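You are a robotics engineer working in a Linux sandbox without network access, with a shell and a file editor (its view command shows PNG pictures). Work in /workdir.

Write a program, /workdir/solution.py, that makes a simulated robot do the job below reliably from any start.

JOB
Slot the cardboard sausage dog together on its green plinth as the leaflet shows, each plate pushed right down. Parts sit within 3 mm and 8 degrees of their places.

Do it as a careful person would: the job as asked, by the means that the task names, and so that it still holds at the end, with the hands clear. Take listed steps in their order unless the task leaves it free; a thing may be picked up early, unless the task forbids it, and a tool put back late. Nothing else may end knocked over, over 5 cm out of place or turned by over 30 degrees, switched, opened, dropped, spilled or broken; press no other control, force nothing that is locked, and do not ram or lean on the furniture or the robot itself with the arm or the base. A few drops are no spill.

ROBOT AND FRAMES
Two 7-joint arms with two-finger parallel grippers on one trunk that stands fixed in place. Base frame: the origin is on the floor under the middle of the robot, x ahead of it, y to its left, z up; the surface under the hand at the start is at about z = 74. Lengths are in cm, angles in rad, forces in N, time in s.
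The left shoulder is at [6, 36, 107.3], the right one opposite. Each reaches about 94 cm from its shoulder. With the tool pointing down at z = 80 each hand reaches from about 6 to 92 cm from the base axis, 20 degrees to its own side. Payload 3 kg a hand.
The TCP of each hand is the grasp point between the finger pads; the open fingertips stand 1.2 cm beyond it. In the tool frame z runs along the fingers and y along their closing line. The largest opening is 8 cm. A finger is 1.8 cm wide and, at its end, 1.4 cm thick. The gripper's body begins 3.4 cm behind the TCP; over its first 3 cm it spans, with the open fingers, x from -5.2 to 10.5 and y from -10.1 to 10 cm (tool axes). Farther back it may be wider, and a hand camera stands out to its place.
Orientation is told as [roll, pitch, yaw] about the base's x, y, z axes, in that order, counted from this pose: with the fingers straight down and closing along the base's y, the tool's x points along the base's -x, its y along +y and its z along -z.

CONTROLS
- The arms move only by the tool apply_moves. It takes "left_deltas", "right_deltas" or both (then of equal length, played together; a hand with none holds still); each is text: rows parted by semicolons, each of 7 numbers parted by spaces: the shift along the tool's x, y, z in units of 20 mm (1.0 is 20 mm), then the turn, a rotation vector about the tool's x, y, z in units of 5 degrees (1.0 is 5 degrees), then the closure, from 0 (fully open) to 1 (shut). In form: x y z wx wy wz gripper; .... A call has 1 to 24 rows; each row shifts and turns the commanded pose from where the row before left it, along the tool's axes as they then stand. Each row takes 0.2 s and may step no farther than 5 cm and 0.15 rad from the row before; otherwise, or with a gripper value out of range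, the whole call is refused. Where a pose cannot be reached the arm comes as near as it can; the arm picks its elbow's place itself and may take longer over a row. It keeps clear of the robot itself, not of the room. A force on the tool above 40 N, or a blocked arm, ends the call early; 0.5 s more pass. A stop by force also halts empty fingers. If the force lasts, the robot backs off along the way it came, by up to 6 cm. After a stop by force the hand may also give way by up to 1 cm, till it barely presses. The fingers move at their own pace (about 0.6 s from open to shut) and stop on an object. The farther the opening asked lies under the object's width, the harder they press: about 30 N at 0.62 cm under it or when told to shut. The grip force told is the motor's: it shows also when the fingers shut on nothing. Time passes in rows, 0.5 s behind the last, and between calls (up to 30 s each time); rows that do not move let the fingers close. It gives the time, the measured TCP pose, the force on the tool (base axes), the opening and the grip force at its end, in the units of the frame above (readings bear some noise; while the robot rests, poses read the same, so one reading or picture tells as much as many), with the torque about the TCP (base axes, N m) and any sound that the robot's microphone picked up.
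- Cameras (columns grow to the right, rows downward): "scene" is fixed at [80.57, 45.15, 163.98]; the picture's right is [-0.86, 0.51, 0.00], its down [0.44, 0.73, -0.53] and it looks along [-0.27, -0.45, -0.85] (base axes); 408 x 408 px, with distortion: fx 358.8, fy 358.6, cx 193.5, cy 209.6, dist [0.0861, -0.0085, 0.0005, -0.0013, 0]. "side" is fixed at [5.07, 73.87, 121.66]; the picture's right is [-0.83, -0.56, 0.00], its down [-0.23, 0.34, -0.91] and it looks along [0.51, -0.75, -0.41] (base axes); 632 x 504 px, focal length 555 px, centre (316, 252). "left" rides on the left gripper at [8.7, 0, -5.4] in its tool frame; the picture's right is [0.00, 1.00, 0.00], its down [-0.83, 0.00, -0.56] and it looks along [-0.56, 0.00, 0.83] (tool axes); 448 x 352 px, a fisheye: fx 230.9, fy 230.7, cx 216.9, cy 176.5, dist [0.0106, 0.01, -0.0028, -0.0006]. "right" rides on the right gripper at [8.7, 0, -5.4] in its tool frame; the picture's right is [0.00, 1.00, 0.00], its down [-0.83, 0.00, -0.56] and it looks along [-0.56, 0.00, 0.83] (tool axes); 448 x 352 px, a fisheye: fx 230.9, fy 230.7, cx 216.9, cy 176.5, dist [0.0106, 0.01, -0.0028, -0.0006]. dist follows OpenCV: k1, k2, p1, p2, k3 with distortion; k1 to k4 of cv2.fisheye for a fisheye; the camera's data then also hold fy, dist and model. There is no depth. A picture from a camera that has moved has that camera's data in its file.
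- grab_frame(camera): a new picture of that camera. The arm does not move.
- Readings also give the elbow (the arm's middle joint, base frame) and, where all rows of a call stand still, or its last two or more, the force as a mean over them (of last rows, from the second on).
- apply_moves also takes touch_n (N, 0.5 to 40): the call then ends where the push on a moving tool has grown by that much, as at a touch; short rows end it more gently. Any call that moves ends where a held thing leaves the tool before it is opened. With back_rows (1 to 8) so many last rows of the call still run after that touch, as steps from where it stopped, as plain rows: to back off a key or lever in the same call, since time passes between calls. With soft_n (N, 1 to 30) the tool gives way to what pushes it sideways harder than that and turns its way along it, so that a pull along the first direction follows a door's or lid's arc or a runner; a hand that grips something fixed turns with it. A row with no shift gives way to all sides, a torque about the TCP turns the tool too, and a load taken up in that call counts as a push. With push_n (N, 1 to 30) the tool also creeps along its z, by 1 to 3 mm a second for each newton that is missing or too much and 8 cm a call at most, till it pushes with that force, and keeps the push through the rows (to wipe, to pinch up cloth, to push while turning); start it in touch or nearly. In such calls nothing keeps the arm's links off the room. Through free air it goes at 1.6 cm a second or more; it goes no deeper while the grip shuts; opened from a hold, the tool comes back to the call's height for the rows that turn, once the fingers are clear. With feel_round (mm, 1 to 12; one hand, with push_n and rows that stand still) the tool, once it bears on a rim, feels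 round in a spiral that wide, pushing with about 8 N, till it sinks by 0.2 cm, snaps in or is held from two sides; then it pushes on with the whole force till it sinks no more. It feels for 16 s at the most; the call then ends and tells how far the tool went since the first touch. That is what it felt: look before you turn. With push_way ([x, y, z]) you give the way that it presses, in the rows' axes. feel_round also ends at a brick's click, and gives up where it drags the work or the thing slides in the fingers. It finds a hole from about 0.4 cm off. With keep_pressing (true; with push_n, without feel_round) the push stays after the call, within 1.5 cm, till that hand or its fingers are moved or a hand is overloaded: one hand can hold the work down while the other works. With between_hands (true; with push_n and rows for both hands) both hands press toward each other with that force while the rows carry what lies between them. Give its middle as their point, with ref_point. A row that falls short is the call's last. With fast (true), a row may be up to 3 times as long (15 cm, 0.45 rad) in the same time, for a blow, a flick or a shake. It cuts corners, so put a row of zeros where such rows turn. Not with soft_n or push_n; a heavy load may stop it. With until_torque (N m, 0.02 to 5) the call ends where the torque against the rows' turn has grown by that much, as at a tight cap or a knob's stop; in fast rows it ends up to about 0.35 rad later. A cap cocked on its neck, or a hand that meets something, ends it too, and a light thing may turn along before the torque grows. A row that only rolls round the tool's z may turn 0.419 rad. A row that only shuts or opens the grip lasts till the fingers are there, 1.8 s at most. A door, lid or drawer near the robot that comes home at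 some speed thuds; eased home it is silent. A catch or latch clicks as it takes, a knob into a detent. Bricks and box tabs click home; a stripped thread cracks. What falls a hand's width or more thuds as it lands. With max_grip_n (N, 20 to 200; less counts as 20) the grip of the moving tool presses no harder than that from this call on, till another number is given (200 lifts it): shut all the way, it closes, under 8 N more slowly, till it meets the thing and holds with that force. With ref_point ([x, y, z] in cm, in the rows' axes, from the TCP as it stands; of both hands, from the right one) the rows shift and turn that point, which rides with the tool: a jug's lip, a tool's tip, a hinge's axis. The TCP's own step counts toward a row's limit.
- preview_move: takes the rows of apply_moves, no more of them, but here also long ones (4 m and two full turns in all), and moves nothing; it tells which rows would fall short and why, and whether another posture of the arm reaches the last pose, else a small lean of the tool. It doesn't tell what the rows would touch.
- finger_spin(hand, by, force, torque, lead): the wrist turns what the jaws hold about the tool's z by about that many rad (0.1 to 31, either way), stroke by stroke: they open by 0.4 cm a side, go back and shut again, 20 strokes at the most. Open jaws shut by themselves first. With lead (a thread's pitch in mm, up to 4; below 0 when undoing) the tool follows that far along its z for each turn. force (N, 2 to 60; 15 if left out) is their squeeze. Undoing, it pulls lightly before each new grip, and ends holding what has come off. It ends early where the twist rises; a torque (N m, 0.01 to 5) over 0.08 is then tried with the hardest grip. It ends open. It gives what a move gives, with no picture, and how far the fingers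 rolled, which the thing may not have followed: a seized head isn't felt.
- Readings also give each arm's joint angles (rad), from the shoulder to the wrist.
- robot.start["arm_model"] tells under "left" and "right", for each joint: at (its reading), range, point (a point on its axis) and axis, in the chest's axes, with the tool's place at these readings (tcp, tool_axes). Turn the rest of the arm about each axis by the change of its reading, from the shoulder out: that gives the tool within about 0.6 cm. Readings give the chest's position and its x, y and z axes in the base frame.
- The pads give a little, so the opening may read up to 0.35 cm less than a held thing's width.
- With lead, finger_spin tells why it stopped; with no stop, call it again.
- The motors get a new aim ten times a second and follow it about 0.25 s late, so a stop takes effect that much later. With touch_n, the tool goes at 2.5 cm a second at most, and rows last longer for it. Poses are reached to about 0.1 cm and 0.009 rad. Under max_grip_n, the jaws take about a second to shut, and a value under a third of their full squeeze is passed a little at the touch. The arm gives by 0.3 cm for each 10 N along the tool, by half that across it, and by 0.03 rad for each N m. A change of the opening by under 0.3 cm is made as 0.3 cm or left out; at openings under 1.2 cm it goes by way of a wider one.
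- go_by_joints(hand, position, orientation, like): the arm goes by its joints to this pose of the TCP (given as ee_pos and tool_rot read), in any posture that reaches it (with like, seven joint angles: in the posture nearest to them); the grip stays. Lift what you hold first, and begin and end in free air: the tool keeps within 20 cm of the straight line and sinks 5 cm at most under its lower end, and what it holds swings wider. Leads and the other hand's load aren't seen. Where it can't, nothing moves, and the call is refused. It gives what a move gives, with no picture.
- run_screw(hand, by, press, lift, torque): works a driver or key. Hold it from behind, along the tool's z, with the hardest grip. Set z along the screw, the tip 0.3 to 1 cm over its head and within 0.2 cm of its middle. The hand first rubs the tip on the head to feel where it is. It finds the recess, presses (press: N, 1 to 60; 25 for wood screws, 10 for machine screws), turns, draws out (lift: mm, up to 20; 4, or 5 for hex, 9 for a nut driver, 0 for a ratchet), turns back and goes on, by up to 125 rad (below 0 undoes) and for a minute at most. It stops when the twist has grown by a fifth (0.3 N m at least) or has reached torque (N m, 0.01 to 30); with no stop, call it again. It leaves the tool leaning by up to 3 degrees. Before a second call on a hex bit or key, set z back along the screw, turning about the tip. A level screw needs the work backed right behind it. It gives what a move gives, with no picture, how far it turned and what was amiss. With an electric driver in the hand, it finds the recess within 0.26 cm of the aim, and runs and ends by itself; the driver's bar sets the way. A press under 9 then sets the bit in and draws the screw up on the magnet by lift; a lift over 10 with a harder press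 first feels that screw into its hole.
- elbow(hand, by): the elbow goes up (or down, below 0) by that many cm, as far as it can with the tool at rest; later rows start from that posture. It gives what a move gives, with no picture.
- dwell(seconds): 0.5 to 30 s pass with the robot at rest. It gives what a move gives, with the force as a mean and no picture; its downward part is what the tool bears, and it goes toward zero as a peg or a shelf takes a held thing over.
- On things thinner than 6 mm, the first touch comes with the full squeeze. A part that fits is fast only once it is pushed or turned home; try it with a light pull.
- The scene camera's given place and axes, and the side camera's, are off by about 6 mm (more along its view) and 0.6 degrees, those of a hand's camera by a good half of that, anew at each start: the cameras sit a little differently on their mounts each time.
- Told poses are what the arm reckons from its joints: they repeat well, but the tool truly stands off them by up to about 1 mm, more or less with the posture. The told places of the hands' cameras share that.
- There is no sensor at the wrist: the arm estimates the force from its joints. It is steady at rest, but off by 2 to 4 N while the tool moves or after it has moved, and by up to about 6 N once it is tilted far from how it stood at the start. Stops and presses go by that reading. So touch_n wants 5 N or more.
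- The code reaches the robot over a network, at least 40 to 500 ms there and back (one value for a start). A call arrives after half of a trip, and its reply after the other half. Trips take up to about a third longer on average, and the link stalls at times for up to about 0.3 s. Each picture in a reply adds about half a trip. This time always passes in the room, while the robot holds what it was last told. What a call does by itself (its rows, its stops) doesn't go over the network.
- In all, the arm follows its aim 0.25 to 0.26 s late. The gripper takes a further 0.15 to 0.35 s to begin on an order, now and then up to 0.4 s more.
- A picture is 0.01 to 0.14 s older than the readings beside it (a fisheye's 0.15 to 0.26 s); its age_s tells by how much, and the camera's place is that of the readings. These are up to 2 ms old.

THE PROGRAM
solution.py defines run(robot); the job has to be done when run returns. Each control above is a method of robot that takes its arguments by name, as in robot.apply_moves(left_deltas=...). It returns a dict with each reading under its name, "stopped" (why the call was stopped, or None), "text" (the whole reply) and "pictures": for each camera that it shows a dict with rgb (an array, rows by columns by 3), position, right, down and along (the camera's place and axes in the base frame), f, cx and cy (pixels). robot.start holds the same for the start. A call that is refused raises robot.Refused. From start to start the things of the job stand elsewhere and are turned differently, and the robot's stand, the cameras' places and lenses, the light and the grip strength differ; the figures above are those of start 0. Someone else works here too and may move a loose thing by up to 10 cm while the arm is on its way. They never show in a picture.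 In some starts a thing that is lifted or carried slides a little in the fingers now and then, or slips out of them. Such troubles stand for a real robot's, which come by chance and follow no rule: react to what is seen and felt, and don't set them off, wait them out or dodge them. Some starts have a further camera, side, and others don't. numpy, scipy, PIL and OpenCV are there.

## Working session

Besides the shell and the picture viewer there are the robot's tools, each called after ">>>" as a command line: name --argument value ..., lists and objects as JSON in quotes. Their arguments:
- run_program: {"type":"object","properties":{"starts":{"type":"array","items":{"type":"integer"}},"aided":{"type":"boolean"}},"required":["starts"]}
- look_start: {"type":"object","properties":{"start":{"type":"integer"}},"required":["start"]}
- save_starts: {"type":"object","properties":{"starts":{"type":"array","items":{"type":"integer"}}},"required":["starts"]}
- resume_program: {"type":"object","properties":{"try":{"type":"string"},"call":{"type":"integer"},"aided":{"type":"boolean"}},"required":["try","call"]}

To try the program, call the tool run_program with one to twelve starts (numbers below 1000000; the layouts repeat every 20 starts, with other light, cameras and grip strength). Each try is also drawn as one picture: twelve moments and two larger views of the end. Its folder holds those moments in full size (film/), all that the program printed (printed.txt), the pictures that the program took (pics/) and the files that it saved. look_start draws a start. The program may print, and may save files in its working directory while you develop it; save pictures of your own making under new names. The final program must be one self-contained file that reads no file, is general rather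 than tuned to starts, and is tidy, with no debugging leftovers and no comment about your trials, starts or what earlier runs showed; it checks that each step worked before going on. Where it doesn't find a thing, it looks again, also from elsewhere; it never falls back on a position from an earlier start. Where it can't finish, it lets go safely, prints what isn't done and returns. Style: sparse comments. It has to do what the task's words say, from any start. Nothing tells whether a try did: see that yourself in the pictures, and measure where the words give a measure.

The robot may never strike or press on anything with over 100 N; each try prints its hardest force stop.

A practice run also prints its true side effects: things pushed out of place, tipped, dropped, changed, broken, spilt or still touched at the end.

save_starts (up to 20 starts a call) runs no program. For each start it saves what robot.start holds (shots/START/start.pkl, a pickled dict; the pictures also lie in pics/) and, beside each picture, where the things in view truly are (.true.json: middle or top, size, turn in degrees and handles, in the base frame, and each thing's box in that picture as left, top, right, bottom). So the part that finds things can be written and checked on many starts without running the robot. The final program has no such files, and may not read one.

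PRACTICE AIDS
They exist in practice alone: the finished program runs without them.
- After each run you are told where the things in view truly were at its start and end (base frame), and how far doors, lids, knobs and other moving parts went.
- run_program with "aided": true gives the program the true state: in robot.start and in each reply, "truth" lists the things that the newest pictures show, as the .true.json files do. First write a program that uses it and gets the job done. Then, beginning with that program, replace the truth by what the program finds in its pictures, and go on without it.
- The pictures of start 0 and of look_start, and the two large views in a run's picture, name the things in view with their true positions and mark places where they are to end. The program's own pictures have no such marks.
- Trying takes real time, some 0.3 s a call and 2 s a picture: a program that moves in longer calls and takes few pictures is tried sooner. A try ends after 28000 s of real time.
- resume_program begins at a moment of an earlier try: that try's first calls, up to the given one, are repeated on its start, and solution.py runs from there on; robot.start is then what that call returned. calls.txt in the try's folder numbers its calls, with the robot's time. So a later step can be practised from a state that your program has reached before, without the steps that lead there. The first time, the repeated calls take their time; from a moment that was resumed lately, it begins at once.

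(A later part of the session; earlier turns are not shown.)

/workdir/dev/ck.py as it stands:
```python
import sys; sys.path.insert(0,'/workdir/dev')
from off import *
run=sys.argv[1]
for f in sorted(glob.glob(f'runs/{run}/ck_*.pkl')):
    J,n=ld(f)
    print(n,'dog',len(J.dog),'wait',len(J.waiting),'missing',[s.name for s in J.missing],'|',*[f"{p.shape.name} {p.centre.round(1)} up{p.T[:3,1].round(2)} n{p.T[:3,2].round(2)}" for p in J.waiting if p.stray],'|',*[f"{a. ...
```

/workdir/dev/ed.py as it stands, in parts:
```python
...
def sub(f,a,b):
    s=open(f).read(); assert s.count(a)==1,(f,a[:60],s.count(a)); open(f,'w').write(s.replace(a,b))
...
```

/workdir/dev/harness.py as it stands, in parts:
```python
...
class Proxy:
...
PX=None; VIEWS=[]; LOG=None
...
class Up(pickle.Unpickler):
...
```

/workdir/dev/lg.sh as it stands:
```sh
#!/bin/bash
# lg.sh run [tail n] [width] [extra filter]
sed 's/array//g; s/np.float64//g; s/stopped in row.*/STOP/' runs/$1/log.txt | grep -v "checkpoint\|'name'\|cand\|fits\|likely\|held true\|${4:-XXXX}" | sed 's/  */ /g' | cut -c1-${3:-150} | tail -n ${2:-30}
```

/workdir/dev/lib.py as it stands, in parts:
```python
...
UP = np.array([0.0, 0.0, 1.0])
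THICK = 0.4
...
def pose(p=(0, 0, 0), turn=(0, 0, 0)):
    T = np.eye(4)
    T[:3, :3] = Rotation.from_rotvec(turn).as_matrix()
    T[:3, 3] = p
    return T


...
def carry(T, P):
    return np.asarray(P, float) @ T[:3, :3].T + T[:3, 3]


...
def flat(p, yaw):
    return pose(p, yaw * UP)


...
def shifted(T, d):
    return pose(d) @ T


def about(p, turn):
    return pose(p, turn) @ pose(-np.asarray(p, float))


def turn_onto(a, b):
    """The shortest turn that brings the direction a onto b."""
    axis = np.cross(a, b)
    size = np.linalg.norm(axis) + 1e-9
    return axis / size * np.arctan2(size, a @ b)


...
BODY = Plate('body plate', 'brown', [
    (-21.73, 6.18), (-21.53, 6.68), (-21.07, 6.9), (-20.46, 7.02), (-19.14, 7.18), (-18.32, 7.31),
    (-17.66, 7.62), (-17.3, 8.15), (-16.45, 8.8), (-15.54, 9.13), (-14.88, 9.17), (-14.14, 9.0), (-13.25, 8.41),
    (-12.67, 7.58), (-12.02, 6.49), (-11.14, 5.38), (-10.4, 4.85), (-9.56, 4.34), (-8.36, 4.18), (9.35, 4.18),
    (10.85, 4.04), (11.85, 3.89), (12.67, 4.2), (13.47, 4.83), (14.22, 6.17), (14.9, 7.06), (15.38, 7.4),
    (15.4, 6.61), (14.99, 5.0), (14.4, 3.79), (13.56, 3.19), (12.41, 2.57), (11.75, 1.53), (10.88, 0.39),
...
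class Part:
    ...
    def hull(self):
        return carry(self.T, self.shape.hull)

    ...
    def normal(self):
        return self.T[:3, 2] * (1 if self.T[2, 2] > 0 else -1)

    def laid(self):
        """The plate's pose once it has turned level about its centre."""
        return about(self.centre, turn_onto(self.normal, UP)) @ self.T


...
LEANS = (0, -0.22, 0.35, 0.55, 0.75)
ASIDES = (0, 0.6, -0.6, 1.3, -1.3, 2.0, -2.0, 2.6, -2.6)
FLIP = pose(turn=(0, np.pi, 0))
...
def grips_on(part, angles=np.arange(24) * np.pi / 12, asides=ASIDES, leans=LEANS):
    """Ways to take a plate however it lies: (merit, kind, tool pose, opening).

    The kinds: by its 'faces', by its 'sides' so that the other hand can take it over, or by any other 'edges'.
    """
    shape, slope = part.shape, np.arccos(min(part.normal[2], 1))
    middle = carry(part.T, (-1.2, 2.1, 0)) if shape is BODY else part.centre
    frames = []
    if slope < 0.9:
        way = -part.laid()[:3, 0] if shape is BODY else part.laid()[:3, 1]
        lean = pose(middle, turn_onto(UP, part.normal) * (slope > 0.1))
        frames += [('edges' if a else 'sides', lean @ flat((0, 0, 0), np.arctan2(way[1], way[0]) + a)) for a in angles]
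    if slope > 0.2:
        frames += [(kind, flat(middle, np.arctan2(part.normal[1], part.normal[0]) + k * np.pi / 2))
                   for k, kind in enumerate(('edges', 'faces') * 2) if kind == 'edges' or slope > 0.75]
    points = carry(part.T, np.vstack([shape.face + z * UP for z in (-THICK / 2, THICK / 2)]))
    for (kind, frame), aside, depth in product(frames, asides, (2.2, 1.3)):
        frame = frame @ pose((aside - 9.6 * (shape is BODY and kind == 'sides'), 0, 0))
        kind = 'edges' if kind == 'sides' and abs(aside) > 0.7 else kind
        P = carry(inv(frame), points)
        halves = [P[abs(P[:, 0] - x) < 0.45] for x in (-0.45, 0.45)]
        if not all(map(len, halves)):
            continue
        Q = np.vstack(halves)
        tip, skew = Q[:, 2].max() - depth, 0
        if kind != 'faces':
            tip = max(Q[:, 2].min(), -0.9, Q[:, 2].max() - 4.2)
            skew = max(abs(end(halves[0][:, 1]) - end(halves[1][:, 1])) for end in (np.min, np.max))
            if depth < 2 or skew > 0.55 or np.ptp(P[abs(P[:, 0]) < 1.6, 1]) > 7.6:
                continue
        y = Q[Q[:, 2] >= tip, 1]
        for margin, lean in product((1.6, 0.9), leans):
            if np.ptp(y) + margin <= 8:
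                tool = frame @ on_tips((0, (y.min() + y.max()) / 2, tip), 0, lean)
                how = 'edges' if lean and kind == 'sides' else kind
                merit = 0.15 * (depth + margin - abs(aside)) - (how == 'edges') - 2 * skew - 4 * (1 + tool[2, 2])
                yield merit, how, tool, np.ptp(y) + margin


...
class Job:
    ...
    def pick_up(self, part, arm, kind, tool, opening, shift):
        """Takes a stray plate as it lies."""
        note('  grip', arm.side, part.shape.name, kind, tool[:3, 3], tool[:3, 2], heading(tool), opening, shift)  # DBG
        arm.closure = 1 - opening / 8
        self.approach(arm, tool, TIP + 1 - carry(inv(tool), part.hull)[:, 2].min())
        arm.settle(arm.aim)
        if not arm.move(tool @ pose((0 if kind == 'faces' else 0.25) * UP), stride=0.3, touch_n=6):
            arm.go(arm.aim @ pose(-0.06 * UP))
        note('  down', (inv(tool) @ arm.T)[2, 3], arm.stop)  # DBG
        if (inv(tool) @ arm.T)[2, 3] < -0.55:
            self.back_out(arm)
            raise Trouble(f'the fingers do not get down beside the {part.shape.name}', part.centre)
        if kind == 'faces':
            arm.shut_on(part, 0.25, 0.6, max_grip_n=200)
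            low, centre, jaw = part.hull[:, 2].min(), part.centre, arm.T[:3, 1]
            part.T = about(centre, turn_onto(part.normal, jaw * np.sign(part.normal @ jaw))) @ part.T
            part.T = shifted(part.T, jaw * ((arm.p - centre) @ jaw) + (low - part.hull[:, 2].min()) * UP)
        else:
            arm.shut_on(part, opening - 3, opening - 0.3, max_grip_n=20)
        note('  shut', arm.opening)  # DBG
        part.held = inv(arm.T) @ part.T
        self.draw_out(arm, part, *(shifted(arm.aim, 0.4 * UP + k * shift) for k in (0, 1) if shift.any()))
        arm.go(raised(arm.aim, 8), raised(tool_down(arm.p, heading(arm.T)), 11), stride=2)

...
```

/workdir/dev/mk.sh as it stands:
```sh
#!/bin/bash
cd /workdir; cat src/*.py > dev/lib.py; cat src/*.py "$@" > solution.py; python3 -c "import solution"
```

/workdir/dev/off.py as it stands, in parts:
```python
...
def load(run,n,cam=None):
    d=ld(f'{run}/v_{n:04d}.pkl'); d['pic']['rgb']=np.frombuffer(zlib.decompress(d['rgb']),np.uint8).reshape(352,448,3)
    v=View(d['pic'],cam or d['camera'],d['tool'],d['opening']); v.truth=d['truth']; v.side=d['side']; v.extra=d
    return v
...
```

```bash
cd /workdir && dev/mk.sh && cat dev/plan.py dev/off.py dev/harness.py dev/t_full.py; ls runs | tail -12; ls runs/031_start109 | head -30
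```

```text
import sys; sys.path.insert(0,'/workdir/dev')
from off import *
np.set_printoptions(precision=2)
lib.truth=lambda *a:0
class Go(Exception): pass
def stop(*a,**k): raise Go()
Arm.can_reach=lambda a,*g: all(a.strain(T)<=7 for T in g)
Job.make_way=lambda *a:0; Job.approach=stop; Job.slide_dog=stop
def job(f):
    J,n=ld(f)
    if 'mat' not in J.__dict__: J.racks=[]; J.tried=[]; J.dog_place=None; J.place_racks()
    return J
if __name__=='__main__':
  for a in sys.argv[1:]:
    run,n=a.split(':'); f=sorted(glob.glob(f'runs/{run}/ck_*.pkl'))[-1] if not n else f'runs/{run}/ck_{int(n):04d}.pkl'
    J=job(f)
    for p in [p for p in J.waiting if p.stray]:
        t=time.time(); print('==',run,f[-8:-4],'dog',len(J.dog),p.shape.name,'in plinth',carry(inv(J.plinth.T),p.centre),'n',p.normal)
        try:
            g=J.best_grip(p)
            if g: J.pick_up(p,*g)
            else: print('no way',J.step_aside(p) or J.nudge(p))
        except Go: print('   %.1fs'%(time.time()-t))
import json,sys,glob,os,pickle
sys.path.insert(0,'/workdir/dev')
from lib import *
from PIL import Image
np.set_printoptions(precision=3,suppress=True,linewidth=200)
import zlib,lib,time
lib.note=print
SHAPES={s.name:s for s in (*KIT,PLINTH,HOLDER,RACK)}
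def Obj(n): return object.__new__(getattr(lib,n))
class Up(pickle.Unpickler):
    def persistent_load(s,n): return None if n=='robot' else {} if n=='reply' else SEATS[int(n[4:])] if n[:4]=='seat' else SHAPES[n]
    def find_class(s,m,n): return Obj if n=='Obj' else super().find_class(m,n)
def ld(p): return Up(open(p,'rb')).load()
def load(run,n,cam=None):
    d=ld(f'{run}/v_{n:04d}.pkl'); d['pic']['rgb']=np.frombuffer(zlib.decompress(d['rgb']),np.uint8).reshape(352,448,3)
    v=View(d['pic'],cam or d['camera'],d['tool'],d['opening']); v.truth=d['truth']; v.side=d['side']; v.extra=d
    return v
def overlay(v,parts,others=(),S=4,box=None,extra=None,margin=15,reach=2):
    im=cv2.resize(np.clip(v.rgb*1.4,0,255).astype(np.uint8),None,fx=S,fy=S,interpolation=cv2.INTER_CUBIC); al=[]
    for p in parts:
        P,uv,n=v.outline(p,others); al.append(uv)
        for q in uv: cv2.circle(im,tuple(((q+.5)*S-.5).round().astype(int).tolist()),1,(255,255,255),-1)
        m=v.match(p,others,reach)
        for q in m[1]: cv2.circle(im,tuple(((q+.5)*S-.5).round().astype(int).tolist()),1,(255,0,255),-1)
    if extra is not None:
        al.append(extra)
        for q in extra: cv2.circle(im,tuple(((q+.5)*S-.5).round().astype(int).tolist()),1,(0,255,255),-1)
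    if box is None:
        a=np.vstack(al); box=(*np.maximum(a.min(0)-margin,0).astype(int),*(a.max(0)+margin).astype(int))
    return im[box[1]*S:box[3]*S,box[0]*S:box[2]*S]
def sheet(ims,path='/tmp/a.png',width=1500):
    x=y=h=0; pos=[]
    for m in ims:
        if x and x+m.shape[1]>width: x=0;y+=h+4;h=0
        pos.append((x,y)); x+=m.shape[1]+4; h=max(h,m.shape[0])
    W=np.zeros((y+h,max(p[0]+m.shape[1] for p,m in zip(pos,ims)),3),np.uint8)
    for (x,y),m in zip(pos,ims): W[y:y+m.shape[0],x:x+m.shape[1]]=m
    Image.fromarray(W).save(path)

import pickle,time,base64,zlib,copyreg,io,traceback
np.set_printoptions(precision=2,suppress=True,linewidth=200)
SHAPES={s.name:s for s in (*KIT,PLINTH,HOLDER,RACK)}
class Proxy:
    def __init__(s,r,n=0): s.r=r; s.n=n; s.start=r.start; s.Refused=r.Refused; s.truth={}; s.t=0
    def __getattr__(s,k):
        f=getattr(s.r,k)
        def g(**kw):
            s.n+=1; out=f(**kw); s.t=out.get('t',s.t)
            if out.get('truth'): s.truth=out['truth']
            if out.get('sound'): builtins.print('   SOUND',s.n,out['sound'],file=LOG,flush=True)
            return out
        return g
PX=None; VIEWS=[]; LOG=None
import builtins
def note(*a): builtins.print(f'[{PX.n} {PX.t:.0f}s]',*[round(x,2) if isinstance(x,float) else x for x in a],file=LOG,flush=True)
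class Pk(pickle.Pickler):
    def persistent_id(s,o):
        if isinstance(o,(Plate,Board)): return o.name
        if isinstance(o,Proxy): return 'robot'
        if isinstance(o,Seat) and o in SEATS: return f'seat{SEATS.index(o)}'
        return None
    def reducer_override(s,o):
        if type(o).__name__ in('Job','Arm','Camera','Part','View'): return (Obj,(type(o).__name__,),o.__dict__)
        return NotImplemented
def Obj(n): return object.__new__(globals()[n])
class Up(pickle.Unpickler):
    def persistent_load(s,n): return PX if n=='robot' else SEATS[int(n[4:])] if n[:4]=='seat' else SHAPES[n]
    def find_class(s,m,n): return Obj if n=='Obj' else super().find_class(m,n)
def dump(o,name):
    import sys,types
    m=sys.modules.setdefault(Obj.__module__,types.ModuleType(Obj.__module__)); m.Obj=Obj
    with open(name,'wb') as f: Pk(f).dump(o)
def checkpoint(J): dump((J,PX.n),f'ck_{PX.n:04d}.pkl'); note('checkpoint',len(J.dog)); until(J)
def until(J):
    if len(J.dog)>=globals().get('UNTIL',99): globals()['UNTIL']=99; raise Enough('until')
def restore(robot,blob):
    global PX,LOG
    LOG=open('log.txt','w'); PX=Proxy(robot); J,PX.n=Up(io.BytesIO(base64.b64decode(blob))).load()
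    for a in J.arms: a.read(robot.start)
    migrate(J)
    return J
def migrate(J):
    if 'mat' not in J.__dict__:
        J.racks=[]; J.tried=[]; J.dog_place=None; J.place_racks()
        for a in J.arms: a.posture=np.array([0.25,0,0.09,2.2,0,0.95,0.3])
    for a in J.arms: a.robot=PX
def begin(robot):
    global PX,LOG
    if 'BLOB' in globals(): return restore(robot,BLOB)
    LOG=open('log.txt','w'); PX=Proxy(robot); return Job(PX)
_look=Arm.look
def look(arm):
    v=_look(arm)
    dump(dict(pic={**v.picture,'rgb':None},rgb=zlib.compress(np.asarray(v.picture['rgb'],np.uint8).tobytes()),tool=v.tool,opening=v.opening,side=arm.side,truth=PX.truth,camera=v.camera),f'v_{PX.n:04d}.pkl')
    return v
Arm.look=look
def true_of(part,T=None):
    sh=part.shape
    if not PX.truth or sh is HOLDER: return None,None
    mid=(0,0,-.7) if sh is PLINTH else (*((sh.outline.min(0)+sh.outline.max(0))/2),0)
    c=carry(part.T if T is None else T,mid); ts=[t for t in PX.truth if sh.name in t['name']]
    if not ts: return None,None
    t=min(ts,key=lambda t:np.linalg.norm(t['centre']-c))
    return t,t['centre']-c
def truth(arm,part,label='  true-est'):
    t,d=true_of(part)
    if t: note(label,part.shape.name,d,'dyaw',round((t['yaw']-np.degrees(yaw_of(part.T))+90)%180-90,1),'tilt',t['tilt'])
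def gap(arm,host,seat):
    t,d=true_of(arm.load,arm.T@arm.load.held); th,dh=true_of(host)
    if t and th: note('    held true-est',d,'tilt',t['tilt'],'minus host',d-dh)
def setback_seen(J,t):
    note('SETBACK',str(t)[:110],t.place); checkpoint(J)
    if 'chaos' not in str(t): CH['extra']+=1
    if CH['extra']>CH['most']: raise Enough('stuck')
class Enough(BaseException): pass
CH=dict(p={},n=0,max=0,armed=None,rng=None,extra=0,most=4)
_take=Job.take; _move=Arm.move; _shelve=Job.shelve
def take(J,arm,part):
    if CH['max']:
        if CH['n']>=CH['max'] and CH.get('stop'): raise Enough('all recovered')
        if CH['n']<CH['max'] and CH['rng'].random()<CH['p'].get(part.shape,CH['p'][None]): CH['armed']=(part,int(CH['rng'].integers(0,12)))
    _take(J,arm,part)
    if CH['armed']: CH['live']=True
def move(arm,*goals,stride=4.0,rest=0,**o):
    if CH.get('live') and arm.load and goals and 'touch_n' not in o:
        path=arm.steps(goals,stride); k=int(CH['rng'].integers(0,len(path))); CH['armed']=None; CH['live']=False; CH['n']+=1
        part=arm.load; rows=[]
        path=(path+[path[-1]]*3)[:k+3]
        for i,T in enumerate(path):
            d=inv(arm.aim)@T; arm.aim=T
            rows.append(' '.join(f'{v:.5f}' for v in (*d[:3, 3] / 2, *np.degrees(turn_of(d)) / 5, 1 if i<k else 0.8)))
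        for i in range(-(-len(rows)%24),len(rows),24): arm.read(arm.robot.apply_moves(**{arm.side+'_deltas':'; '.join(rows[max(i,0):i+24])}))
        arm.aim=arm.T; arm.load=None; arm.closure=0.8
        raise Trouble(f'chaos: dropped {part.shape.name} at row {k}',path[-2][:3,3])
    return _move(arm,*goals,stride=stride,rest=rest,**o)
Job.take=take; Arm.move=move

def run(robot):
    J=begin(robot)
    if 'SETUP' in globals():
        CH['rng']=np.random.default_rng(int(abs(np.sum(robot.start['left_joint angles']))*1e4)+SEED); CH.update(SETUP)
    import builtins; g=globals(); g['print']=lambda *a,**k: None
    try:
        if 'BLOB' in g: J.recover(Trouble('resumed',g.get('PLACE')))
        r='DONE' if J.build() else 'GAVE UP'
        J.withdraw(); J.left.look()
    except BaseException as e:
        r=repr(e)[:150]; note('EXC',repr(e),'' if isinstance(e,Enough) else traceback.format_exc()[-900:]); checkpoint(J)
    builtins.print(r,len(J.dog),PX.n,round(PX.t),'drops',CH['n'])
    for t in PX.truth: note(t)
026_start108
026_start109
026_start110
026_start111
026_start113
027_start202
027_start207
027_start213
028_start107
029_start104
030_start113
031_start109
calls.txt
ck_0597.pkl
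ck_0601.pkl
ck_0605.pkl
ck_0609.pkl
ck_0613.pkl
film
film.png
log.txt
pics
printed.txt
solution.py
v_0573.pkl
v_0575.pkl
v_0585.pkl
v_0587.pkl
v_0589.pkl
v_0592.pkl
v_0595.pkl
v_0597.pkl
v_0599.pkl
v_0601.pkl
v_0603.pkl
v_0605.pkl
v_0607.pkl
v_0609.pkl
v_0611.pkl
v_0613.pkl
```

```bash
cd /workdir && dev/lg.sh 031_start109 40 230 '.' | head -70
```

```text
(no output)
```

```bash
cd /workdir && cat dev/lg.sh; cut -c1-260 runs/031_start109/log.txt | head -60; python3 dev/plan.py 031_start109:597
```

```text
#!/bin/bash
# lg.sh run [tail n] [width] [extra filter]
sed 's/array//g; s/np.float64//g; s/stopped in row.*/STOP/' runs/$1/log.txt | grep -v "checkpoint\|'name'\|cand\|fits\|likely\|held true\|${4:-XXXX}" | sed 's/  */ /g' | cut -c1-${3:-150} | tail -n ${2:-30}
[575 989s] rescue left head plate 0.94 [64.01 24.25 78.64] [-0.01  0.    1.  ] [-0.43 -0.9  -0.  ]
[575 989s]   true-est head plate [-0.01 -0.05  0.06] dyaw -0.6 tilt 1
[575 989s]    options 8 ways 15
[576 989s] nudge left head plate [64.01 24.25 78.64] [-2.59  9.66  0.  ] [61.68 21.91 77.67] [ 0.66  0.18 -0.73] 3.4
[581 1008s]   nudged False 0 [ 1.31 -4.73  0.08] left hand out of reach, approached as far as the arm can [ 2.2 -2.  -0.2]
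[592 1028s]    follow plinth [np.float64(0.74), np.float64(0.7)] [ 0.12 -0.03  0.  ] [-0.04  0.01 -0.06]
[592 1028s]    follow holder [np.float64(0.97), np.float64(0.94)] [-0.15 -0.03  0.01] [ 0.    0.03 -0.1 ]
[592 1028s]    likely 0.18
[592 1028s]    cand 0.58 [64.22 24.96 78.03] [-0.72 -0.7  -0.01]
[592 1028s]    fits [0.65 0.59 0.63 0.62 0.56 0.94 0.67 0.43]
[592 1028s] found head plate [64.16 25.   78.6 ] [0.03 0.05 1.  ] [-0.73 -0.68  0.06]
[592 1028s]   true-est head plate [0.04 0.1  0.1 ] dyaw -0.1 tilt 3
[597 1043s] rescue left head plate 0.94 [64.12 25.06 78.67] [0.04 0.07 1.  ] [-0.73 -0.68  0.08]
[597 1043s]   true-est head plate [0.08 0.04 0.03] dyaw -0.2 tilt 3
[597 1043s]    options 0 ways 14
[597 1043s] SETBACK no head plate is to be had None
[597 1043s] checkpoint 11
[601 1052s] rescue left head plate 0.95 [64.16 25.1  78.6 ] [0.04 0.07 1.  ] [-0.73 -0.68  0.08]
[601 1052s]   true-est head plate [ 0.04 -0.    0.1 ] dyaw -0.3 tilt 3
[601 1052s]    options 0 ways 15
[601 1052s] SETBACK no head plate is to be had None
[601 1052s] checkpoint 11
[605 1063s] rescue left head plate 0.93 [64.15 25.07 78.64] [0.04 0.07 1.  ] [-0.73 -0.68  0.08]
[605 1063s]   true-est head plate [0.05 0.03 0.06] dyaw -0.1 tilt 3
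[605 1063s]    options 0 ways 13
[605 1063s] SETBACK no head plate is to be had None
[605 1063s] checkpoint 11
[609 1074s] rescue left head plate 0.93 [64.17 25.06 78.58] [0.04 0.07 1.  ] [-0.73 -0.68  0.08]
[609 1074s]   true-est head plate [0.03 0.04 0.12] dyaw -0.2 tilt 3
[609 1074s]    options 0 ways 18
[609 1074s] SETBACK no head plate is to be had None
[609 1074s] checkpoint 11
[613 1086s] rescue left head plate 0.9 [64.16 25.02 78.63] [0.03 0.08 1.  ] [-0.73 -0.68  0.08]
[613 1086s]   true-est head plate [0.04 0.08 0.07] dyaw -0.2 tilt 3
[613 1086s]    options 0 ways 14
[613 1086s] SETBACK no head plate is to be had None
[613 1086s] checkpoint 11
[613 1086s] EXC Enough('stuck') 
[613 1086s] checkpoint 11
[613 1086s] {'name': 'green plinth', 'centre': [67.5, 12.9, 75.3], 'size': [25.0, 9.0, 1.4], 'yaw': -87.0, 'tilt': 0, 'foot_top_z': [74.6, 76.0]}
[613 1086s] {'name': 'body plate', 'centre': [67.5, 16.0, 83.4], 'size': [37.0, 0.4, 9.2], 'yaw': -87.0, 'tilt': 0, 'foot_top_z': [78.8, 88.0]}
[613 1086s] {'name': 'leg plate', 'centre': [67.1, 22.5, 79.4], 'size': [5.6, 0.4, 8.8], 'yaw': 3.0, 'tilt': 0, 'foot_top_z': [75.0, 83.8]}
[613 1086s] {'name': 'leg plate', 'centre': [68.2, 3.3, 79.4], 'size': [5.6, 0.4, 8.8], 'yaw': -177.0, 'tilt': 0, 'foot_top_z': [75.0, 83.8]}
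[613 1086s] {'name': 'red rib', 'centre': [67.3, 20.1, 81.0], 'size': [5.8, 0.4, 6.4], 'yaw': 3.0, 'tilt': 0, 'foot_top_z': [77.8, 84.2]}
[613 1086s] {'name': 'yellow rib', 'centre': [67.4, 17.7, 81.0], 'size': [5.4, 0.4, 5.8], 'yaw': 3.0, 'tilt': 0, 'foot_top_z': [78.1, 83.9]}
[613 1086s] {'name': 'red rib', 'centre': [67.5, 15.3, 81.0], 'size': [5.8, 0.4, 6.4], 'yaw': 3.0, 'tilt': 0, 'foot_top_z': [77.8, 84.2]}
[613 1086s] {'name': 'yellow rib', 'centre': [67.6, 12.9, 81.0], 'size': [5.4, 0.4, 5.8], 'yaw': 3.0, 'tilt': 0, 'foot_top_z': [78.1, 83.9]}
[613 1086s] {'name': 'blue rib', 'centre': [68.0, 5.8, 81.0], 'size': [5.0, 0.4, 5.4], 'yaw': -177.0, 'tilt': 0, 'foot_top_z': [78.3, 83.7]}
[613 1086s] {'name': 'yellow rib', 'centre': [67.9, 8.1, 81.0], 'size': [5.4, 0.4, 5.8], 'yaw': -177.0, 'tilt': 0, 'foot_top_z': [78.1, 83.9]}
[613 1086s] {'name': 'blue rib', 'centre': [67.8, 10.5, 81.0], 'size': [5.0, 0.4, 5.4], 'yaw': -177.0, 'tilt': 0, 'foot_top_z': [78.3, 83.7]}
[613 1086s] {'name': 'green collar', 'centre': [67.0, 24.9, 82.8], 'size': [4.4, 0.4, 6.8], 'yaw': -4.0, 'tilt': 0, 'foot_top_z': [79.4, 86.2]}
[613 1086s] {'name': 'head plate', 'centre': [64.2, 25.1, 78.7], 'size': [6.2, 0.4, 5.4], 'yaw': -47.0, 'tilt': 3, 'foot_top_z': [75.9, 81.4]}
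[613 1086s] {'name': 'muzzle plate', 'centre': [49.6, 39.6, 77.0], 'size': [4.2, 0.4, 4.0], 'yaw': -87.0, 'tilt': 0, 'foot_top_z': [75.0, 79.0]}
[613 1086s] {'name': 'nose plate', 'centre': [49.2, 48.4, 76.5], 'size': [3.0, 0.4, 3.0], 'yaw': -87.0, 'tilt': 0, 'foot_top_z': [75.0, 78.0]}
[613 1086s] {'name': 'ear plate', 'centre': [56.6, 48.7, 78.2], 'size': [3.6, 0.4, 6.4], 'yaw': -87.0, 'tilt': 0, 'foot_top_z': [75.0, 81.4]}
== 031_start109 0597 dog 11 head plate in plinth [-12.36  -2.81   2.65] n [-0.73 -0.68  0.08]
   options 0 ways 14
no way False
```

```bash
cd /workdir && cat dev/ed.py && PYTHONPATH=dev python3 - <<'EOF'
from ed import *
sub(E,"""    frames = []
    if slope < 0.9:
        way = -part.laid()[:3, 0] if shape is BODY else part.laid()[:3, 1]
        lean = pose(middle, turn_onto(UP, part.normal) * (slope > 0.1))
        frames += [('edges' if a else 'sides', lean @ flat((0, 0, 0), np.arctan2(way[1], way[0]) + a)) for a in angles]
    if slope > 0.2:
        frames += [(kind, flat(middle, np.arctan2(part.normal[1], part.normal[0]) + k * np.pi / 2))
                   for k, kind in enumerate(('edges', 'faces') * 2) if kind == 'edges' or slope > 0.75]
    points = carry(part.T, np.vstack([shape.face + z * UP for z in (-THICK / 2, THICK / 2)]))
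    for (kind, frame), aside, depth in product(frames, asides, (2.2, 1.3)):
        frame = frame @ pose((aside - 9.6 * (shape is BODY and kind == 'sides'), 0, 0))
""","""    frames = []
    if slope < 0.9:
        way = -part.laid()[:3, 0] if shape is BODY else part.laid()[:3, 1]
        lean = pose(middle, turn_onto(UP, part.normal) * (slope > 0.1))
        frames += [('edges' if a else 'sides', lean @ flat(0 * UP, np.arctan2(way[1], way[0]) + a), 0) for a in angles]
    for yaw in np.arctan2(part.normal[1], part.normal[0]) + np.array((0, np.pi)):
        frames += [('edges', flat(middle, yaw), 0)] * (slope > 0.2)
        frames += [('faces', flat(middle, yaw + np.pi / 2), twist) for twist in TWISTS if slope > 0.75]
    points = carry(part.T, np.vstack([shape.face + z * UP for z in (-THICK / 2, THICK / 2)]))
    for (kind, frame, twist), aside, depth in product(frames, asides, (2.2, 1.3)):
        frame = frame @ flat((aside - 9.6 * (shape is BODY and kind == 'sides'), 0, 0), twist)
""")
sub(E,"""merit = 0.15 * (depth + margin - abs(aside)) - (how == 'edges') - 2 * skew - 4 * (1 + tool[2, 2])
                yield merit,""","""flaws = (how == 'edges') + 2 * skew + 2 * abs(twist) + 4 * (1 + tool[2, 2])
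                yield 0.15 * (depth + margin - abs(aside)) - flaws,""")
sub(E,"ASIDES = (0,","TWISTS = (0, 0.35, -0.35, 0.7, -0.7)\nASIDES = (0,")
sub(E,"""            low, centre, jaw = part.hull[:, 2].min(), part.centre, arm.T[:3, 1]
            part.T = about(centre, turn_onto(part.normal, jaw * np.sign(part.normal @ jaw))) @ part.T
            part.T = shifted(part.T, jaw * ((arm.p - centre) @ jaw) + (low - part.hull[:, 2].min()) * UP)
""","""            low, jaw = part.hull[:, 2].min(), arm.T[:3, 1]
            part.T = about(arm.p, turn_onto(part.normal, jaw * np.sign(part.normal @ jaw))) @ part.T
            part.T = shifted(part.T, jaw * ((arm.p - part.p) @ jaw) + (low - part.hull[:, 2].min()) * UP)
""")
EOF
dev/mk.sh; python3 dev/plan.py 031_start109:597 026_start109:571 026_start102:374 026_start103:810 026_start107:293 026_start111:177 026_start110:287 026_start108:
```

```text
A,B,C,D,E=[f'/workdir/src/{n}.py' for n in ('a_shapes','b_vision','c_find','d_arm','e_job')]
H='/workdir/dev/harness.py'
def sub(f,a,b):
    s=open(f).read(); assert s.count(a)==1,(f,a[:60],s.count(a)); open(f,'w').write(s.replace(a,b))
def between(f,a,b,new):
    s=open(f).read(); assert s.count(a)==1,(a,s.count(a)); i=s.index(a); j=s.index(b,i); open(f,'w').write(s[:i]+new+s[j:])
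== 031_start109 0597 dog 11 head plate in plinth [-12.36  -2.81   2.65] n [-0.73 -0.68  0.08]Traceback (most recent call last):
  File "/workdir/dev/plan.py", line 20, in <module>
    g=J.best_grip(p)
  File "/workdir/dev/lib.py", line 1508, in best_grip
    for merit, kind, tool, opening in grips_on(part):
                                      ~~~~~~~~^^^^^^
  File "/workdir/dev/lib.py", line 910, in grips_on
    frames += [('edges', flat(middle, yaw), 0)] * (slope > 0.2)
              ~~~~~~~~~~~~~~~~~~~~~~~~~~~~~~~~~~^~~~~~~~~~~~~~~
TypeError: can't multiply sequence by non-int of type 'numpy.bool'
```

```bash
cd /workdir && PYTHONPATH=dev python3 - <<'EOF'
from ed import *
sub(E,"""        frames += [('edges', flat(middle, yaw), 0)] * (slope > 0.2)
        frames += [('faces', flat(middle, yaw + np.pi / 2), twist) for twist in TWISTS if slope > 0.75]
""","""        if slope > 0.2:
            frames.append(('edges', flat(middle, yaw), 0))
        if slope > 0.75:
            frames += [('faces', flat(middle, yaw + np.pi / 2), twist) for twist in TWISTS]
""")
EOF
dev/mk.sh; python3 dev/plan.py 031_start109:597 026_start109:571 026_start102:374 026_start103:810 026_start107:293 026_start111:177 026_start110:287 026_start108:
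```

```text
== 031_start109 0597 dog 11 head plate in plinth [-12.36  -2.81   2.65] n [-0.73 -0.68  0.08]
   options 38 ways 14
  grip left head plate faces [62.05 26.83 81.26] [ 0.22 -0.03 -0.98] -0.11829419915694234 2.8049127876996978 [-4.33  2.5   0.  ]
   1.4s
== 026_start109 0571 dog 11 head plate in plinth [-11.43  -3.05   2.58] n [0.43 0.9  0.  ]
   options 102 ways 17
  grip left head plate faces [61.88 25.13 81.22] [ 0.22 -0.02 -0.98] -0.09945683453556765 2.595503107195159 [-4.33  2.5   0.  ]
   1.4s
== 026_start102 0374 dog 1 leg plate in plinth [ 14.18 -12.04  -1.07] n [0.03 0.03 1.  ]
   options 0 ways 6
nudge left leg plate [48.42 -6.4  74.88] [-1.45  0.39  0.  ] [55.52 -7.72 76.24] [-0.37 -0.37 -0.85] 0.7853981633974476
   3.9s
== 026_start103 0810 dog 15 ear plate in plinth [-21.51  -4.15  -1.2 ] n [-0.03  0.03  1.  ]
   options 0 ways 27
step aside 2.6357002297997827 9.0 [ 0. -0.  0.] -23.999999999999982
   1.1s
== 026_start107 0293 dog 9 blue rib in plinth [-16.37 -20.64  -1.19] n [0.02 0.04 1.  ]
   options 1568 ways 49
  grip left blue rib sides [40.47 25.24 75.84] [ 0.  0. -1.] 1.065032584237466 6.401488069278537 [0. 0. 0.]
   1.0s
== 026_start111 0177 dog 1 leg plate in plinth [ 8.25  8.38 -1.13] n [ 0.07 -0.    1.  ]
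   options 19 ways 44
  grip right leg plate edges [72.93 -4.17 75.82] [ 0.18  0.12 -0.98] 0.5905154919529767 6.468902502173167 [0. 0. 0.]
   0.9s
== 026_start110 0287 dog 5 red rib in plinth [3.08 3.08 0.33] n [-0.03 -0.01  1.  ]
   options 0 ways 17
no way False
```

```bash
cd /workdir && cat > dev/resn.sh <<'EOF'
#!/bin/bash
# resn.sh 'extra python' RUN_startK:call[:until] ...
cd /workdir; echo "$1" > /tmp/blob.py; shift; echo "BLOB=[]" >> /tmp/blob.py
for a in "$@"; do IFS=: read r c u <<< "$a"; printf -v n %04d $c; echo "BLOB.append(('$(base64 -w0 runs/$r/ck_$n.pkl)',${u:-99}))" >> /tmp/blob.py; done
dev/mk.sh dev/harness.py /tmp/blob.py dev/t_full.py
EOF
chmod +x dev/resn.sh; PYTHONPATH=dev python3 - <<'EOF'
from ed import *
sub(H,"""PX=Proxy(robot); J,PX.n=Up(io.BytesIO(base64.b64decode(blob))).load()
""","""PX=Proxy(robot)
    if isinstance(blob,list):
        def off(b):
            J,n=Up(io.BytesIO(base64.b64decode(b[0]))).load()
            return sum(np.abs(a.T[:3,3]-robot.start[a.side+'_ee_pos']).sum()+np.abs(getattr(a,'joints',0)-np.array(robot.start[a.side+'_joint angles'])).sum() for a in J.arms)
        blob,globals()['UNTIL']=min(blob,key=off)
    J,PX.n=Up(io.BytesIO(base64.b64decode(blob))).load()
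""")
EOF
dev/resn.sh '' 026_start109:571:12 026_start113:438 026_start111:177:3 026_start107:293:10 026_start103:810 026_start102:374:3; python3 dev/ck.py 026_start113 | tail -2; ls -la solution.py
```

```text
433 dog 10 wait 6 missing [] | collar [65.7 20.2 77.9] up[-0.   -0.02  1.  ] n[ 0.03 -1.   -0.02] |
438 dog 10 wait 6 missing [] | collar [65.8 20.2 77.9] up[ 0.   -0.02  1.  ] n[ 0.04 -1.   -0.02] |
-rw-r--r-- 1 agent agent 174483 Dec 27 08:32 solution.py
```

```bash
cd /workdir && dev/resn.sh '' 026_start109:571:12 026_start113:438:11 026_start111:177:3 026_start107:293:10 026_start103:810 026_start102:374:3
```

```text
(no output)
```

>>> resume_program --try "runs/026_start109" --call 571 --aided true

```text
start 109: the program ran to its end; ended at 1065 s after 44 calls; force stops 0; side effects: sausage rib is still touched; picture: runs/032_start109/film.png
truly, at the start (base frame, cm): green plinth middle [67.6, 13.9, 75.3], turned -87.0 degrees; body plate middle [52.5, 15.2, 79.8], turned -87.0 degrees; leg plate middle [71.3, 49.5, 79.4], turned -87.0 degrees; leg plate middle [74.4, -8.4, 79.4], turned -87.0 degrees; red rib middle [64.4, 40.4, 78.2], turned -87.0 degrees; yellow rib middle [57.0, 40.0, 77.9], turned -87.0 degrees; red rib middle [67.5, -17.6, 78.2], turned -87.0 degrees; yellow rib middle [60.1, -18.0, 77.9], turned -87.0 degrees; blue rib middle [52.2, -9.6, 77.7], turned -87.0 degrees; yellow rib middle [52.7, -18.3, 77.9], turned -87.0 degrees; blue rib middle [59.6, -9.2, 77.7], turned -87.0 degrees; green collar middle [64.0, 49.1, 78.4], turned -87.0 degrees; head plate middle [71.8, 40.7, 77.7], turned -87.0 degrees; muzzle plate middle [49.6, 39.6, 77.0], turned -87.0 degrees; nose plate middle [49.2, 48.4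, 76.5], turned -87.0 degrees; ear plate middle [56.6, 48.8, 78.2], turned -87.0 degrees
truly, at the end (base frame, cm): green plinth middle [67.4, 13.4, 75.3], turned -86.0 degrees; body plate middle [67.3, 16.6, 83.4], turned -86.0 degrees; leg plate middle [66.8, 23.1, 79.4], turned 4.0 degrees; leg plate middle [68.1, 3.9, 79.4], turned -176.0 degrees; red rib middle [67.0, 20.7, 81.0], turned 4.0 degrees; yellow rib middle [67.2, 18.3, 81.0], turned 4.0 degrees; red rib middle [67.3, 15.9, 81.0], turned 4.0 degrees; yellow rib middle [67.5, 13.5, 81.0], turned 4.0 degrees; blue rib middle [68.0, 6.3, 81.0], turned -176.0 degrees; yellow rib middle [67.8, 8.7, 81.0], turned -176.0 degrees; blue rib middle [67.6, 11.1, 81.0], turned -176.0 degrees; green collar middle [66.7, 25.5, 82.8], turned 9.0 degrees; head plate middle [66.5, 28.3, 85.9], turned 4.0 degrees; muzzle plate middle [49.6, 39.6, 77.0], turned -87.0 degrees; nose plate middle [49.2, 48.4, 76.5], turned -87.0 degrees; ear plate middle [56.6, 48.7, 78.2], turned -87.0 degrees
Enough('until') 12 615 1065 drops 0
```

>>> resume_program --try "runs/026_start113" --call 438 --aided true

```text
start 113: the program ran to its end; ended at 1172 s after 181 calls; force stops 0; side effects: sausage collar is still touched; picture: runs/033_start113/film.png
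truly, at the start (base frame, cm): green plinth middle [69.8, 9.3, 75.3], turned 106.0 degrees; body plate middle [53.9, 7.2, 79.8], turned -95.0 degrees; leg plate middle [77.3, 38.5, 79.4], turned -95.0 degrees; leg plate middle [72.2, -19.2, 79.4], turned -95.0 degrees; red rib middle [69.1, 30.4, 78.2], turned -95.0 degrees; yellow rib middle [61.8, 31.1, 77.9], turned -95.0 degrees; red rib middle [64.1, -27.4, 78.2], turned -95.0 degrees; yellow rib middle [56.7, -26.7, 77.9], turned -95.0 degrees; blue rib middle [50.1, -17.3, 77.7], turned -95.0 degrees; yellow rib middle [49.3, -26.1, 77.9], turned -95.0 degrees; blue rib middle [57.5, -17.9, 77.7], turned -95.0 degrees; green collar middle [69.9, 39.2, 78.4], turned -95.0 degrees; head plate middle [76.5, 29.8, 77.7], turned -95.0 degrees; muzzle plate middle [54.4, 31.7, 77.0], turned -95.0 degrees; nose plate middle [55.2, 40.5, 76.5], turned -95.0 degrees; ear plate middle [62.5, 39.8, 78.2], turned -95.0 degrees
truly, at the end (base frame, cm): green plinth middle [69.8, 5.5, 75.3], turned 115.0 degrees; body plate middle [68.4, 8.3, 83.4], turned -65.0 degrees; leg plate middle [65.7, 14.2, 79.4], turned 25.0 degrees; leg plate middle [73.8, -3.2, 79.4], turned -155.0 degrees; red rib middle [66.7, 12.0, 81.0], turned 25.0 degrees; yellow rib middle [67.7, 9.8, 81.0], turned 25.0 degrees; red rib middle [68.7, 7.7, 81.0], turned -155.0 degrees; yellow rib middle [71.8, 1.1, 81.0], turned -155.0 degrees; blue rib middle [70.8, 3.3, 81.0], turned 25.0 degrees; yellow rib middle [69.8, 5.5, 81.0], turned -154.0 degrees; blue rib middle [72.8, -1.1, 81.0], turned -155.0 degrees; green collar middle [64.7, 16.5, 91.5], turned 24.0 degrees; head plate middle [76.6, 29.7, 77.7], turned -95.0 degrees; muzzle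 plate middle [54.4, 31.7, 77.0], turned -95.0 degrees; nose plate middle [55.2, 40.5, 76.5], turned -95.0 degrees; ear plate middle [62.6, 39.8, 78.2], turned -95.0 degrees
Enough('stuck') 10 619 1172 drops 0
```

>>> resume_program --try "runs/026_start111" --call 177 --aided true

```text
start 111: the program ran to its end; ended at 538 s after 142 calls; force stops 0; side effects: none; picture: runs/034_start111/film.png
truly, at the start (base frame, cm): green plinth middle [64.6, 5.8, 75.3], turned -99.0 degrees; body plate middle [51.9, 5.1, 79.8], turned -86.0 degrees; leg plate middle [70.1, 39.8, 79.4], turned -86.0 degrees; leg plate middle [74.2, -18.1, 79.4], turned -86.0 degrees; red rib middle [63.3, 30.5, 78.2], turned -86.0 degrees; yellow rib middle [55.9, 30.0, 77.9], turned -86.0 degrees; red rib middle [67.4, -27.4, 78.2], turned -86.0 degrees; yellow rib middle [60.0, -27.9, 77.9], turned -86.0 degrees; blue rib middle [52.0, -19.6, 77.7], turned -86.0 degrees; yellow rib middle [52.7, -28.4, 77.9], turned -86.0 degrees; blue rib middle [59.4, -19.1, 77.7], turned -86.0 degrees; green collar middle [62.7, 39.3, 78.4], turned -86.0 degrees; head plate middle [70.7, 31.0, 77.7], turned -86.0 degrees; muzzle plate middle [48.6, 29.5, 77.0], turned -86.0 degrees; nose plate middle [47.9, 38.2, 76.5], turned -86.0 degrees; ear plate middle [55.3, 38.8, 78.2], turned -86.0 degrees
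truly, at the end (base frame, cm): green plinth middle [63.7, 3.5, 75.3], turned -102.0 degrees; body plate middle [64.4, 6.5, 83.4], turned -102.0 degrees; leg plate middle [65.7, 12.9, 79.4], turned -12.0 degrees; leg plate middle [61.8, -5.9, 79.4], turned 168.0 degrees; red rib middle [63.4, 30.5, 78.2], turned -86.0 degrees; yellow rib middle [56.0, 30.0, 77.9], turned -86.0 degrees; red rib middle [67.4, -27.4, 78.2], turned -86.0 degrees; yellow rib middle [60.1, -27.9, 77.9], turned -86.0 degrees; blue rib middle [52.1, -19.6, 77.7], turned -86.0 degrees; yellow rib middle [52.7, -28.4, 77.9], turned -86.0 degrees; blue rib middle [59.4, -19.1, 77.7], turned -86.0 degrees; green collar middle [62.8, 39.3, 78.4], turned -86.0 degrees; head plate middle [70.8, 30.9, 77.7], turned -86.0 degrees; muzzle plate middle [48.6, 29.5, 77.0], turned -86.0 degrees; nose plate middle [48.0, 38.3, 76.5], turned -86.0 degrees; ear plate middle [55.4, 38.8, 78.2], turned -86.0 degrees
Enough('until') 3 319 538 drops 0
```

>>> resume_program --try "runs/026_start107" --call 293 --aided true

```text
start 107: the program ran to its end; ended at 645 s after 58 calls; force stops 0; side effects: none; picture: runs/035_start107/film.png
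truly, at the start (base frame, cm): green plinth middle [60.8, 9.2, 75.3], turned -92.0 degrees; body plate middle [45.9, 12.0, 79.8], turned -92.0 degrees; leg plate middle [67.9, 44.4, 79.4], turned -92.0 degrees; leg plate middle [65.4, -13.6, 79.4], turned -92.0 degrees; red rib middle [60.1, 35.9, 78.2], turned -92.0 degrees; yellow rib middle [52.7, 36.2, 77.9], turned -92.0 degrees; red rib middle [57.7, -22.1, 78.2], turned -92.0 degrees; yellow rib middle [50.3, -21.7, 77.9], turned -92.0 degrees; blue rib middle [43.3, -12.6, 77.7], turned -92.0 degrees; yellow rib middle [42.9, -21.4, 77.9], turned -92.0 degrees; blue rib middle [50.7, -13.0, 77.7], turned -92.0 degrees; green collar middle [60.5, 44.7, 78.4], turned -92.0 degrees; head plate middle [67.5, 35.6, 77.7], turned -92.0 degrees; muzzle plate middle [45.3, 36.5, 77.0], turned -92.0 degrees; nose plate middle [45.7, 45.3, 76.5], turned -92.0 degrees; ear plate middle [53.1, 45.0, 78.2], turned -92.0 degrees
truly, at the end (base frame, cm): green plinth middle [60.5, 8.2, 75.3], turned -92.0 degrees; body plate middle [60.5, 11.3, 83.4], turned -92.0 degrees; leg plate middle [60.7, 17.8, 79.4], turned -2.0 degrees; leg plate middle [60.1, -1.4, 79.4], turned 178.0 degrees; red rib middle [60.6, 15.4, 81.0], turned -2.0 degrees; yellow rib middle [60.6, 13.0, 81.0], turned -2.0 degrees; red rib middle [60.5, 10.6, 81.0], turned 178.0 degrees; yellow rib middle [60.3, 3.4, 81.0], turned 178.0 degrees; blue rib middle [60.4, 5.8, 81.0], turned 178.0 degrees; yellow rib middle [60.4, 8.2, 81.0], turned 178.0 degrees; blue rib middle [60.2, 1.0, 81.0], turned 178.0 degrees; green collar middle [60.4, 44.7, 78.4], turned -93.0 degrees; head plate middle [67.4, 35.6, 77.7], turned -92.0 degrees; muzzle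 plate middle [45.3, 36.5, 77.0], turned -92.0 degrees; nose plate middle [45.6, 45.3, 76.5], turned -93.0 degrees; ear plate middle [53.0, 45.0, 78.2], turned -93.0 degrees
Enough('until') 10 351 645 drops 0
```

>>> resume_program --try "runs/026_start103" --call 810 --aided true

```text
start 103: the program ran to its end; ended at 1949 s after 170 calls; force stops 3, the hardest at 42 N; side effects: none; picture: runs/036_start103/film.png
truly, at the start (base frame, cm): green plinth middle [63.6, 6.9, 75.3], turned -91.0 degrees; body plate middle [48.7, 9.4, 79.8], turned -91.0 degrees; leg plate middle [70.1, 42.2, 79.4], turned -91.0 degrees; leg plate middle [68.7, -15.8, 79.4], turned -91.0 degrees; red rib middle [62.4, 33.6, 78.2], turned -91.0 degrees; yellow rib middle [55.0, 33.7, 77.9], turned -91.0 degrees; red rib middle [61.1, -24.4, 78.2], turned -91.0 degrees; yellow rib middle [53.7, -24.2, 77.9], turned -91.0 degrees; blue rib middle [46.5, -15.3, 77.7], turned -91.0 degrees; yellow rib middle [46.3, -24.1, 77.9], turned -91.0 degrees; blue rib middle [53.9, -15.4, 77.7], turned -91.0 degrees; green collar middle [62.7, 42.4, 78.4], turned -91.0 degrees; head plate middle [69.8, 33.4, 77.7], turned -91.0 degrees; muzzle plate middle [47.6, 33.9, 77.0], turned -91.0 degrees; nose plate middle [47.9, 42.7, 76.5], turned -91.0 degrees; ear plate middle [55.3, 42.5, 78.2], turned -91.0 degrees
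truly, at the end (base frame, cm): green plinth middle [62.0, 3.5, 75.3], turned -94.0 degrees; body plate middle [55.6, 5.9, 84.2], turned -83.0 degrees; leg plate middle [57.7, 13.0, 79.1], turned -2.0 degrees; leg plate middle [59.1, -6.4, 80.5], turned 176.0 degrees; red rib middle [56.3, 10.1, 82.2], turned -2.0 degrees; yellow rib middle [56.5, 7.8, 82.2], turned 7.0 degrees; red rib middle [56.8, 5.4, 82.1], turned -173.0 degrees; yellow rib middle [57.7, -1.8, 82.0], turned -173.0 degrees; blue rib middle [57.4, 0.6, 82.1], turned -173.0 degrees; yellow rib middle [57.1, 3.0, 82.1], turned -173.0 degrees; blue rib middle [58.0, -4.2, 82.0], turned -173.0 degrees; green collar middle [54.8, 14.7, 83.8], turned -173.0 degrees; head plate middle [52.9, 17.3, 86.6], turned 5.0 degrees; muzzle plate middle [53.0, 20.5, 85.8], turned 7.0 degrees; nose plate middle [52.5, 22.9, 86.1], turned 7.0 degrees; ear plate middle [54.5, 17.4, 87.8], turned -84.0 degrees
Enough('stuck') 15 980 1948 drops 0
```

>>> resume_program --try "runs/026_start102" --call 374 --aided true

```text
start 102: the program ran to its end; ended at 1643 s after 339 calls; force stops 4, the hardest at 40 N; side effects: none; picture: runs/037_start102/film.png
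truly, at the start (base frame, cm): green plinth middle [61.1, 8.0, 75.3], turned -93.0 degrees; body plate middle [46.3, 11.0, 79.8], turned -93.0 degrees; leg plate middle [68.8, 43.0, 79.4], turned -93.0 degrees; leg plate middle [65.4, -14.9, 79.4], turned -93.0 degrees; red rib middle [60.9, 34.7, 78.2], turned -93.0 degrees; yellow rib middle [53.5, 35.1, 77.9], turned -93.0 degrees; red rib middle [57.5, -23.2, 78.2], turned -93.0 degrees; yellow rib middle [50.1, -22.8, 77.9], turned -93.0 degrees; blue rib middle [43.2, -13.6, 77.7], turned -93.0 degrees; yellow rib middle [42.7, -22.3, 77.9], turned -93.0 degrees; blue rib middle [50.6, -14.0, 77.7], turned -93.0 degrees; green collar middle [61.5, 43.5, 78.4], turned -93.0 degrees; head plate middle [68.3, 34.2, 77.7], turned -93.0 degrees; muzzle plate middle [46.2, 35.6, 77.0], turned -93.0 degrees; nose plate middle [46.7, 44.3, 76.5], turned -93.0 degrees; ear plate middle [54.1, 43.9, 78.2], turned -93.0 degrees
truly, at the end (base frame, cm): green plinth middle [61.4, 7.1, 75.3], turned -92.0 degrees; body plate middle [46.2, 11.0, 79.8], turned -94.0 degrees; leg plate middle [61.6, 16.7, 79.4], turned -2.0 degrees; leg plate middle [46.9, -7.6, 74.8], turned -106.0 degrees; red rib middle [61.0, 34.7, 78.2], turned -94.0 degrees; yellow rib middle [53.6, 35.1, 77.9], turned -94.0 degrees; red rib middle [57.8, -24.6, 78.2], turned -91.0 degrees; yellow rib middle [50.4, -24.3, 77.9], turned -92.0 degrees; blue rib middle [43.2, -15.3, 77.7], turned -92.0 degrees; yellow rib middle [42.9, -24.1, 77.9], turned -92.0 degrees; blue rib middle [50.6, -15.6, 77.7], turned -92.0 degrees; green collar middle [61.5, 43.4, 78.4], turned -94.0 degrees; head plate middle [68.4, 34.2, 77.7], turned -94.0 degrees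; muzzle plate middle [46.2, 35.6, 77.0], turned -94.0 degrees; nose plate middle [46.7, 44.3, 76.5], turned -93.0 degrees; ear plate middle [54.1, 43.9, 78.2], turned -93.0 degrees
Enough('stuck') 1 713 1642 drops 0
```

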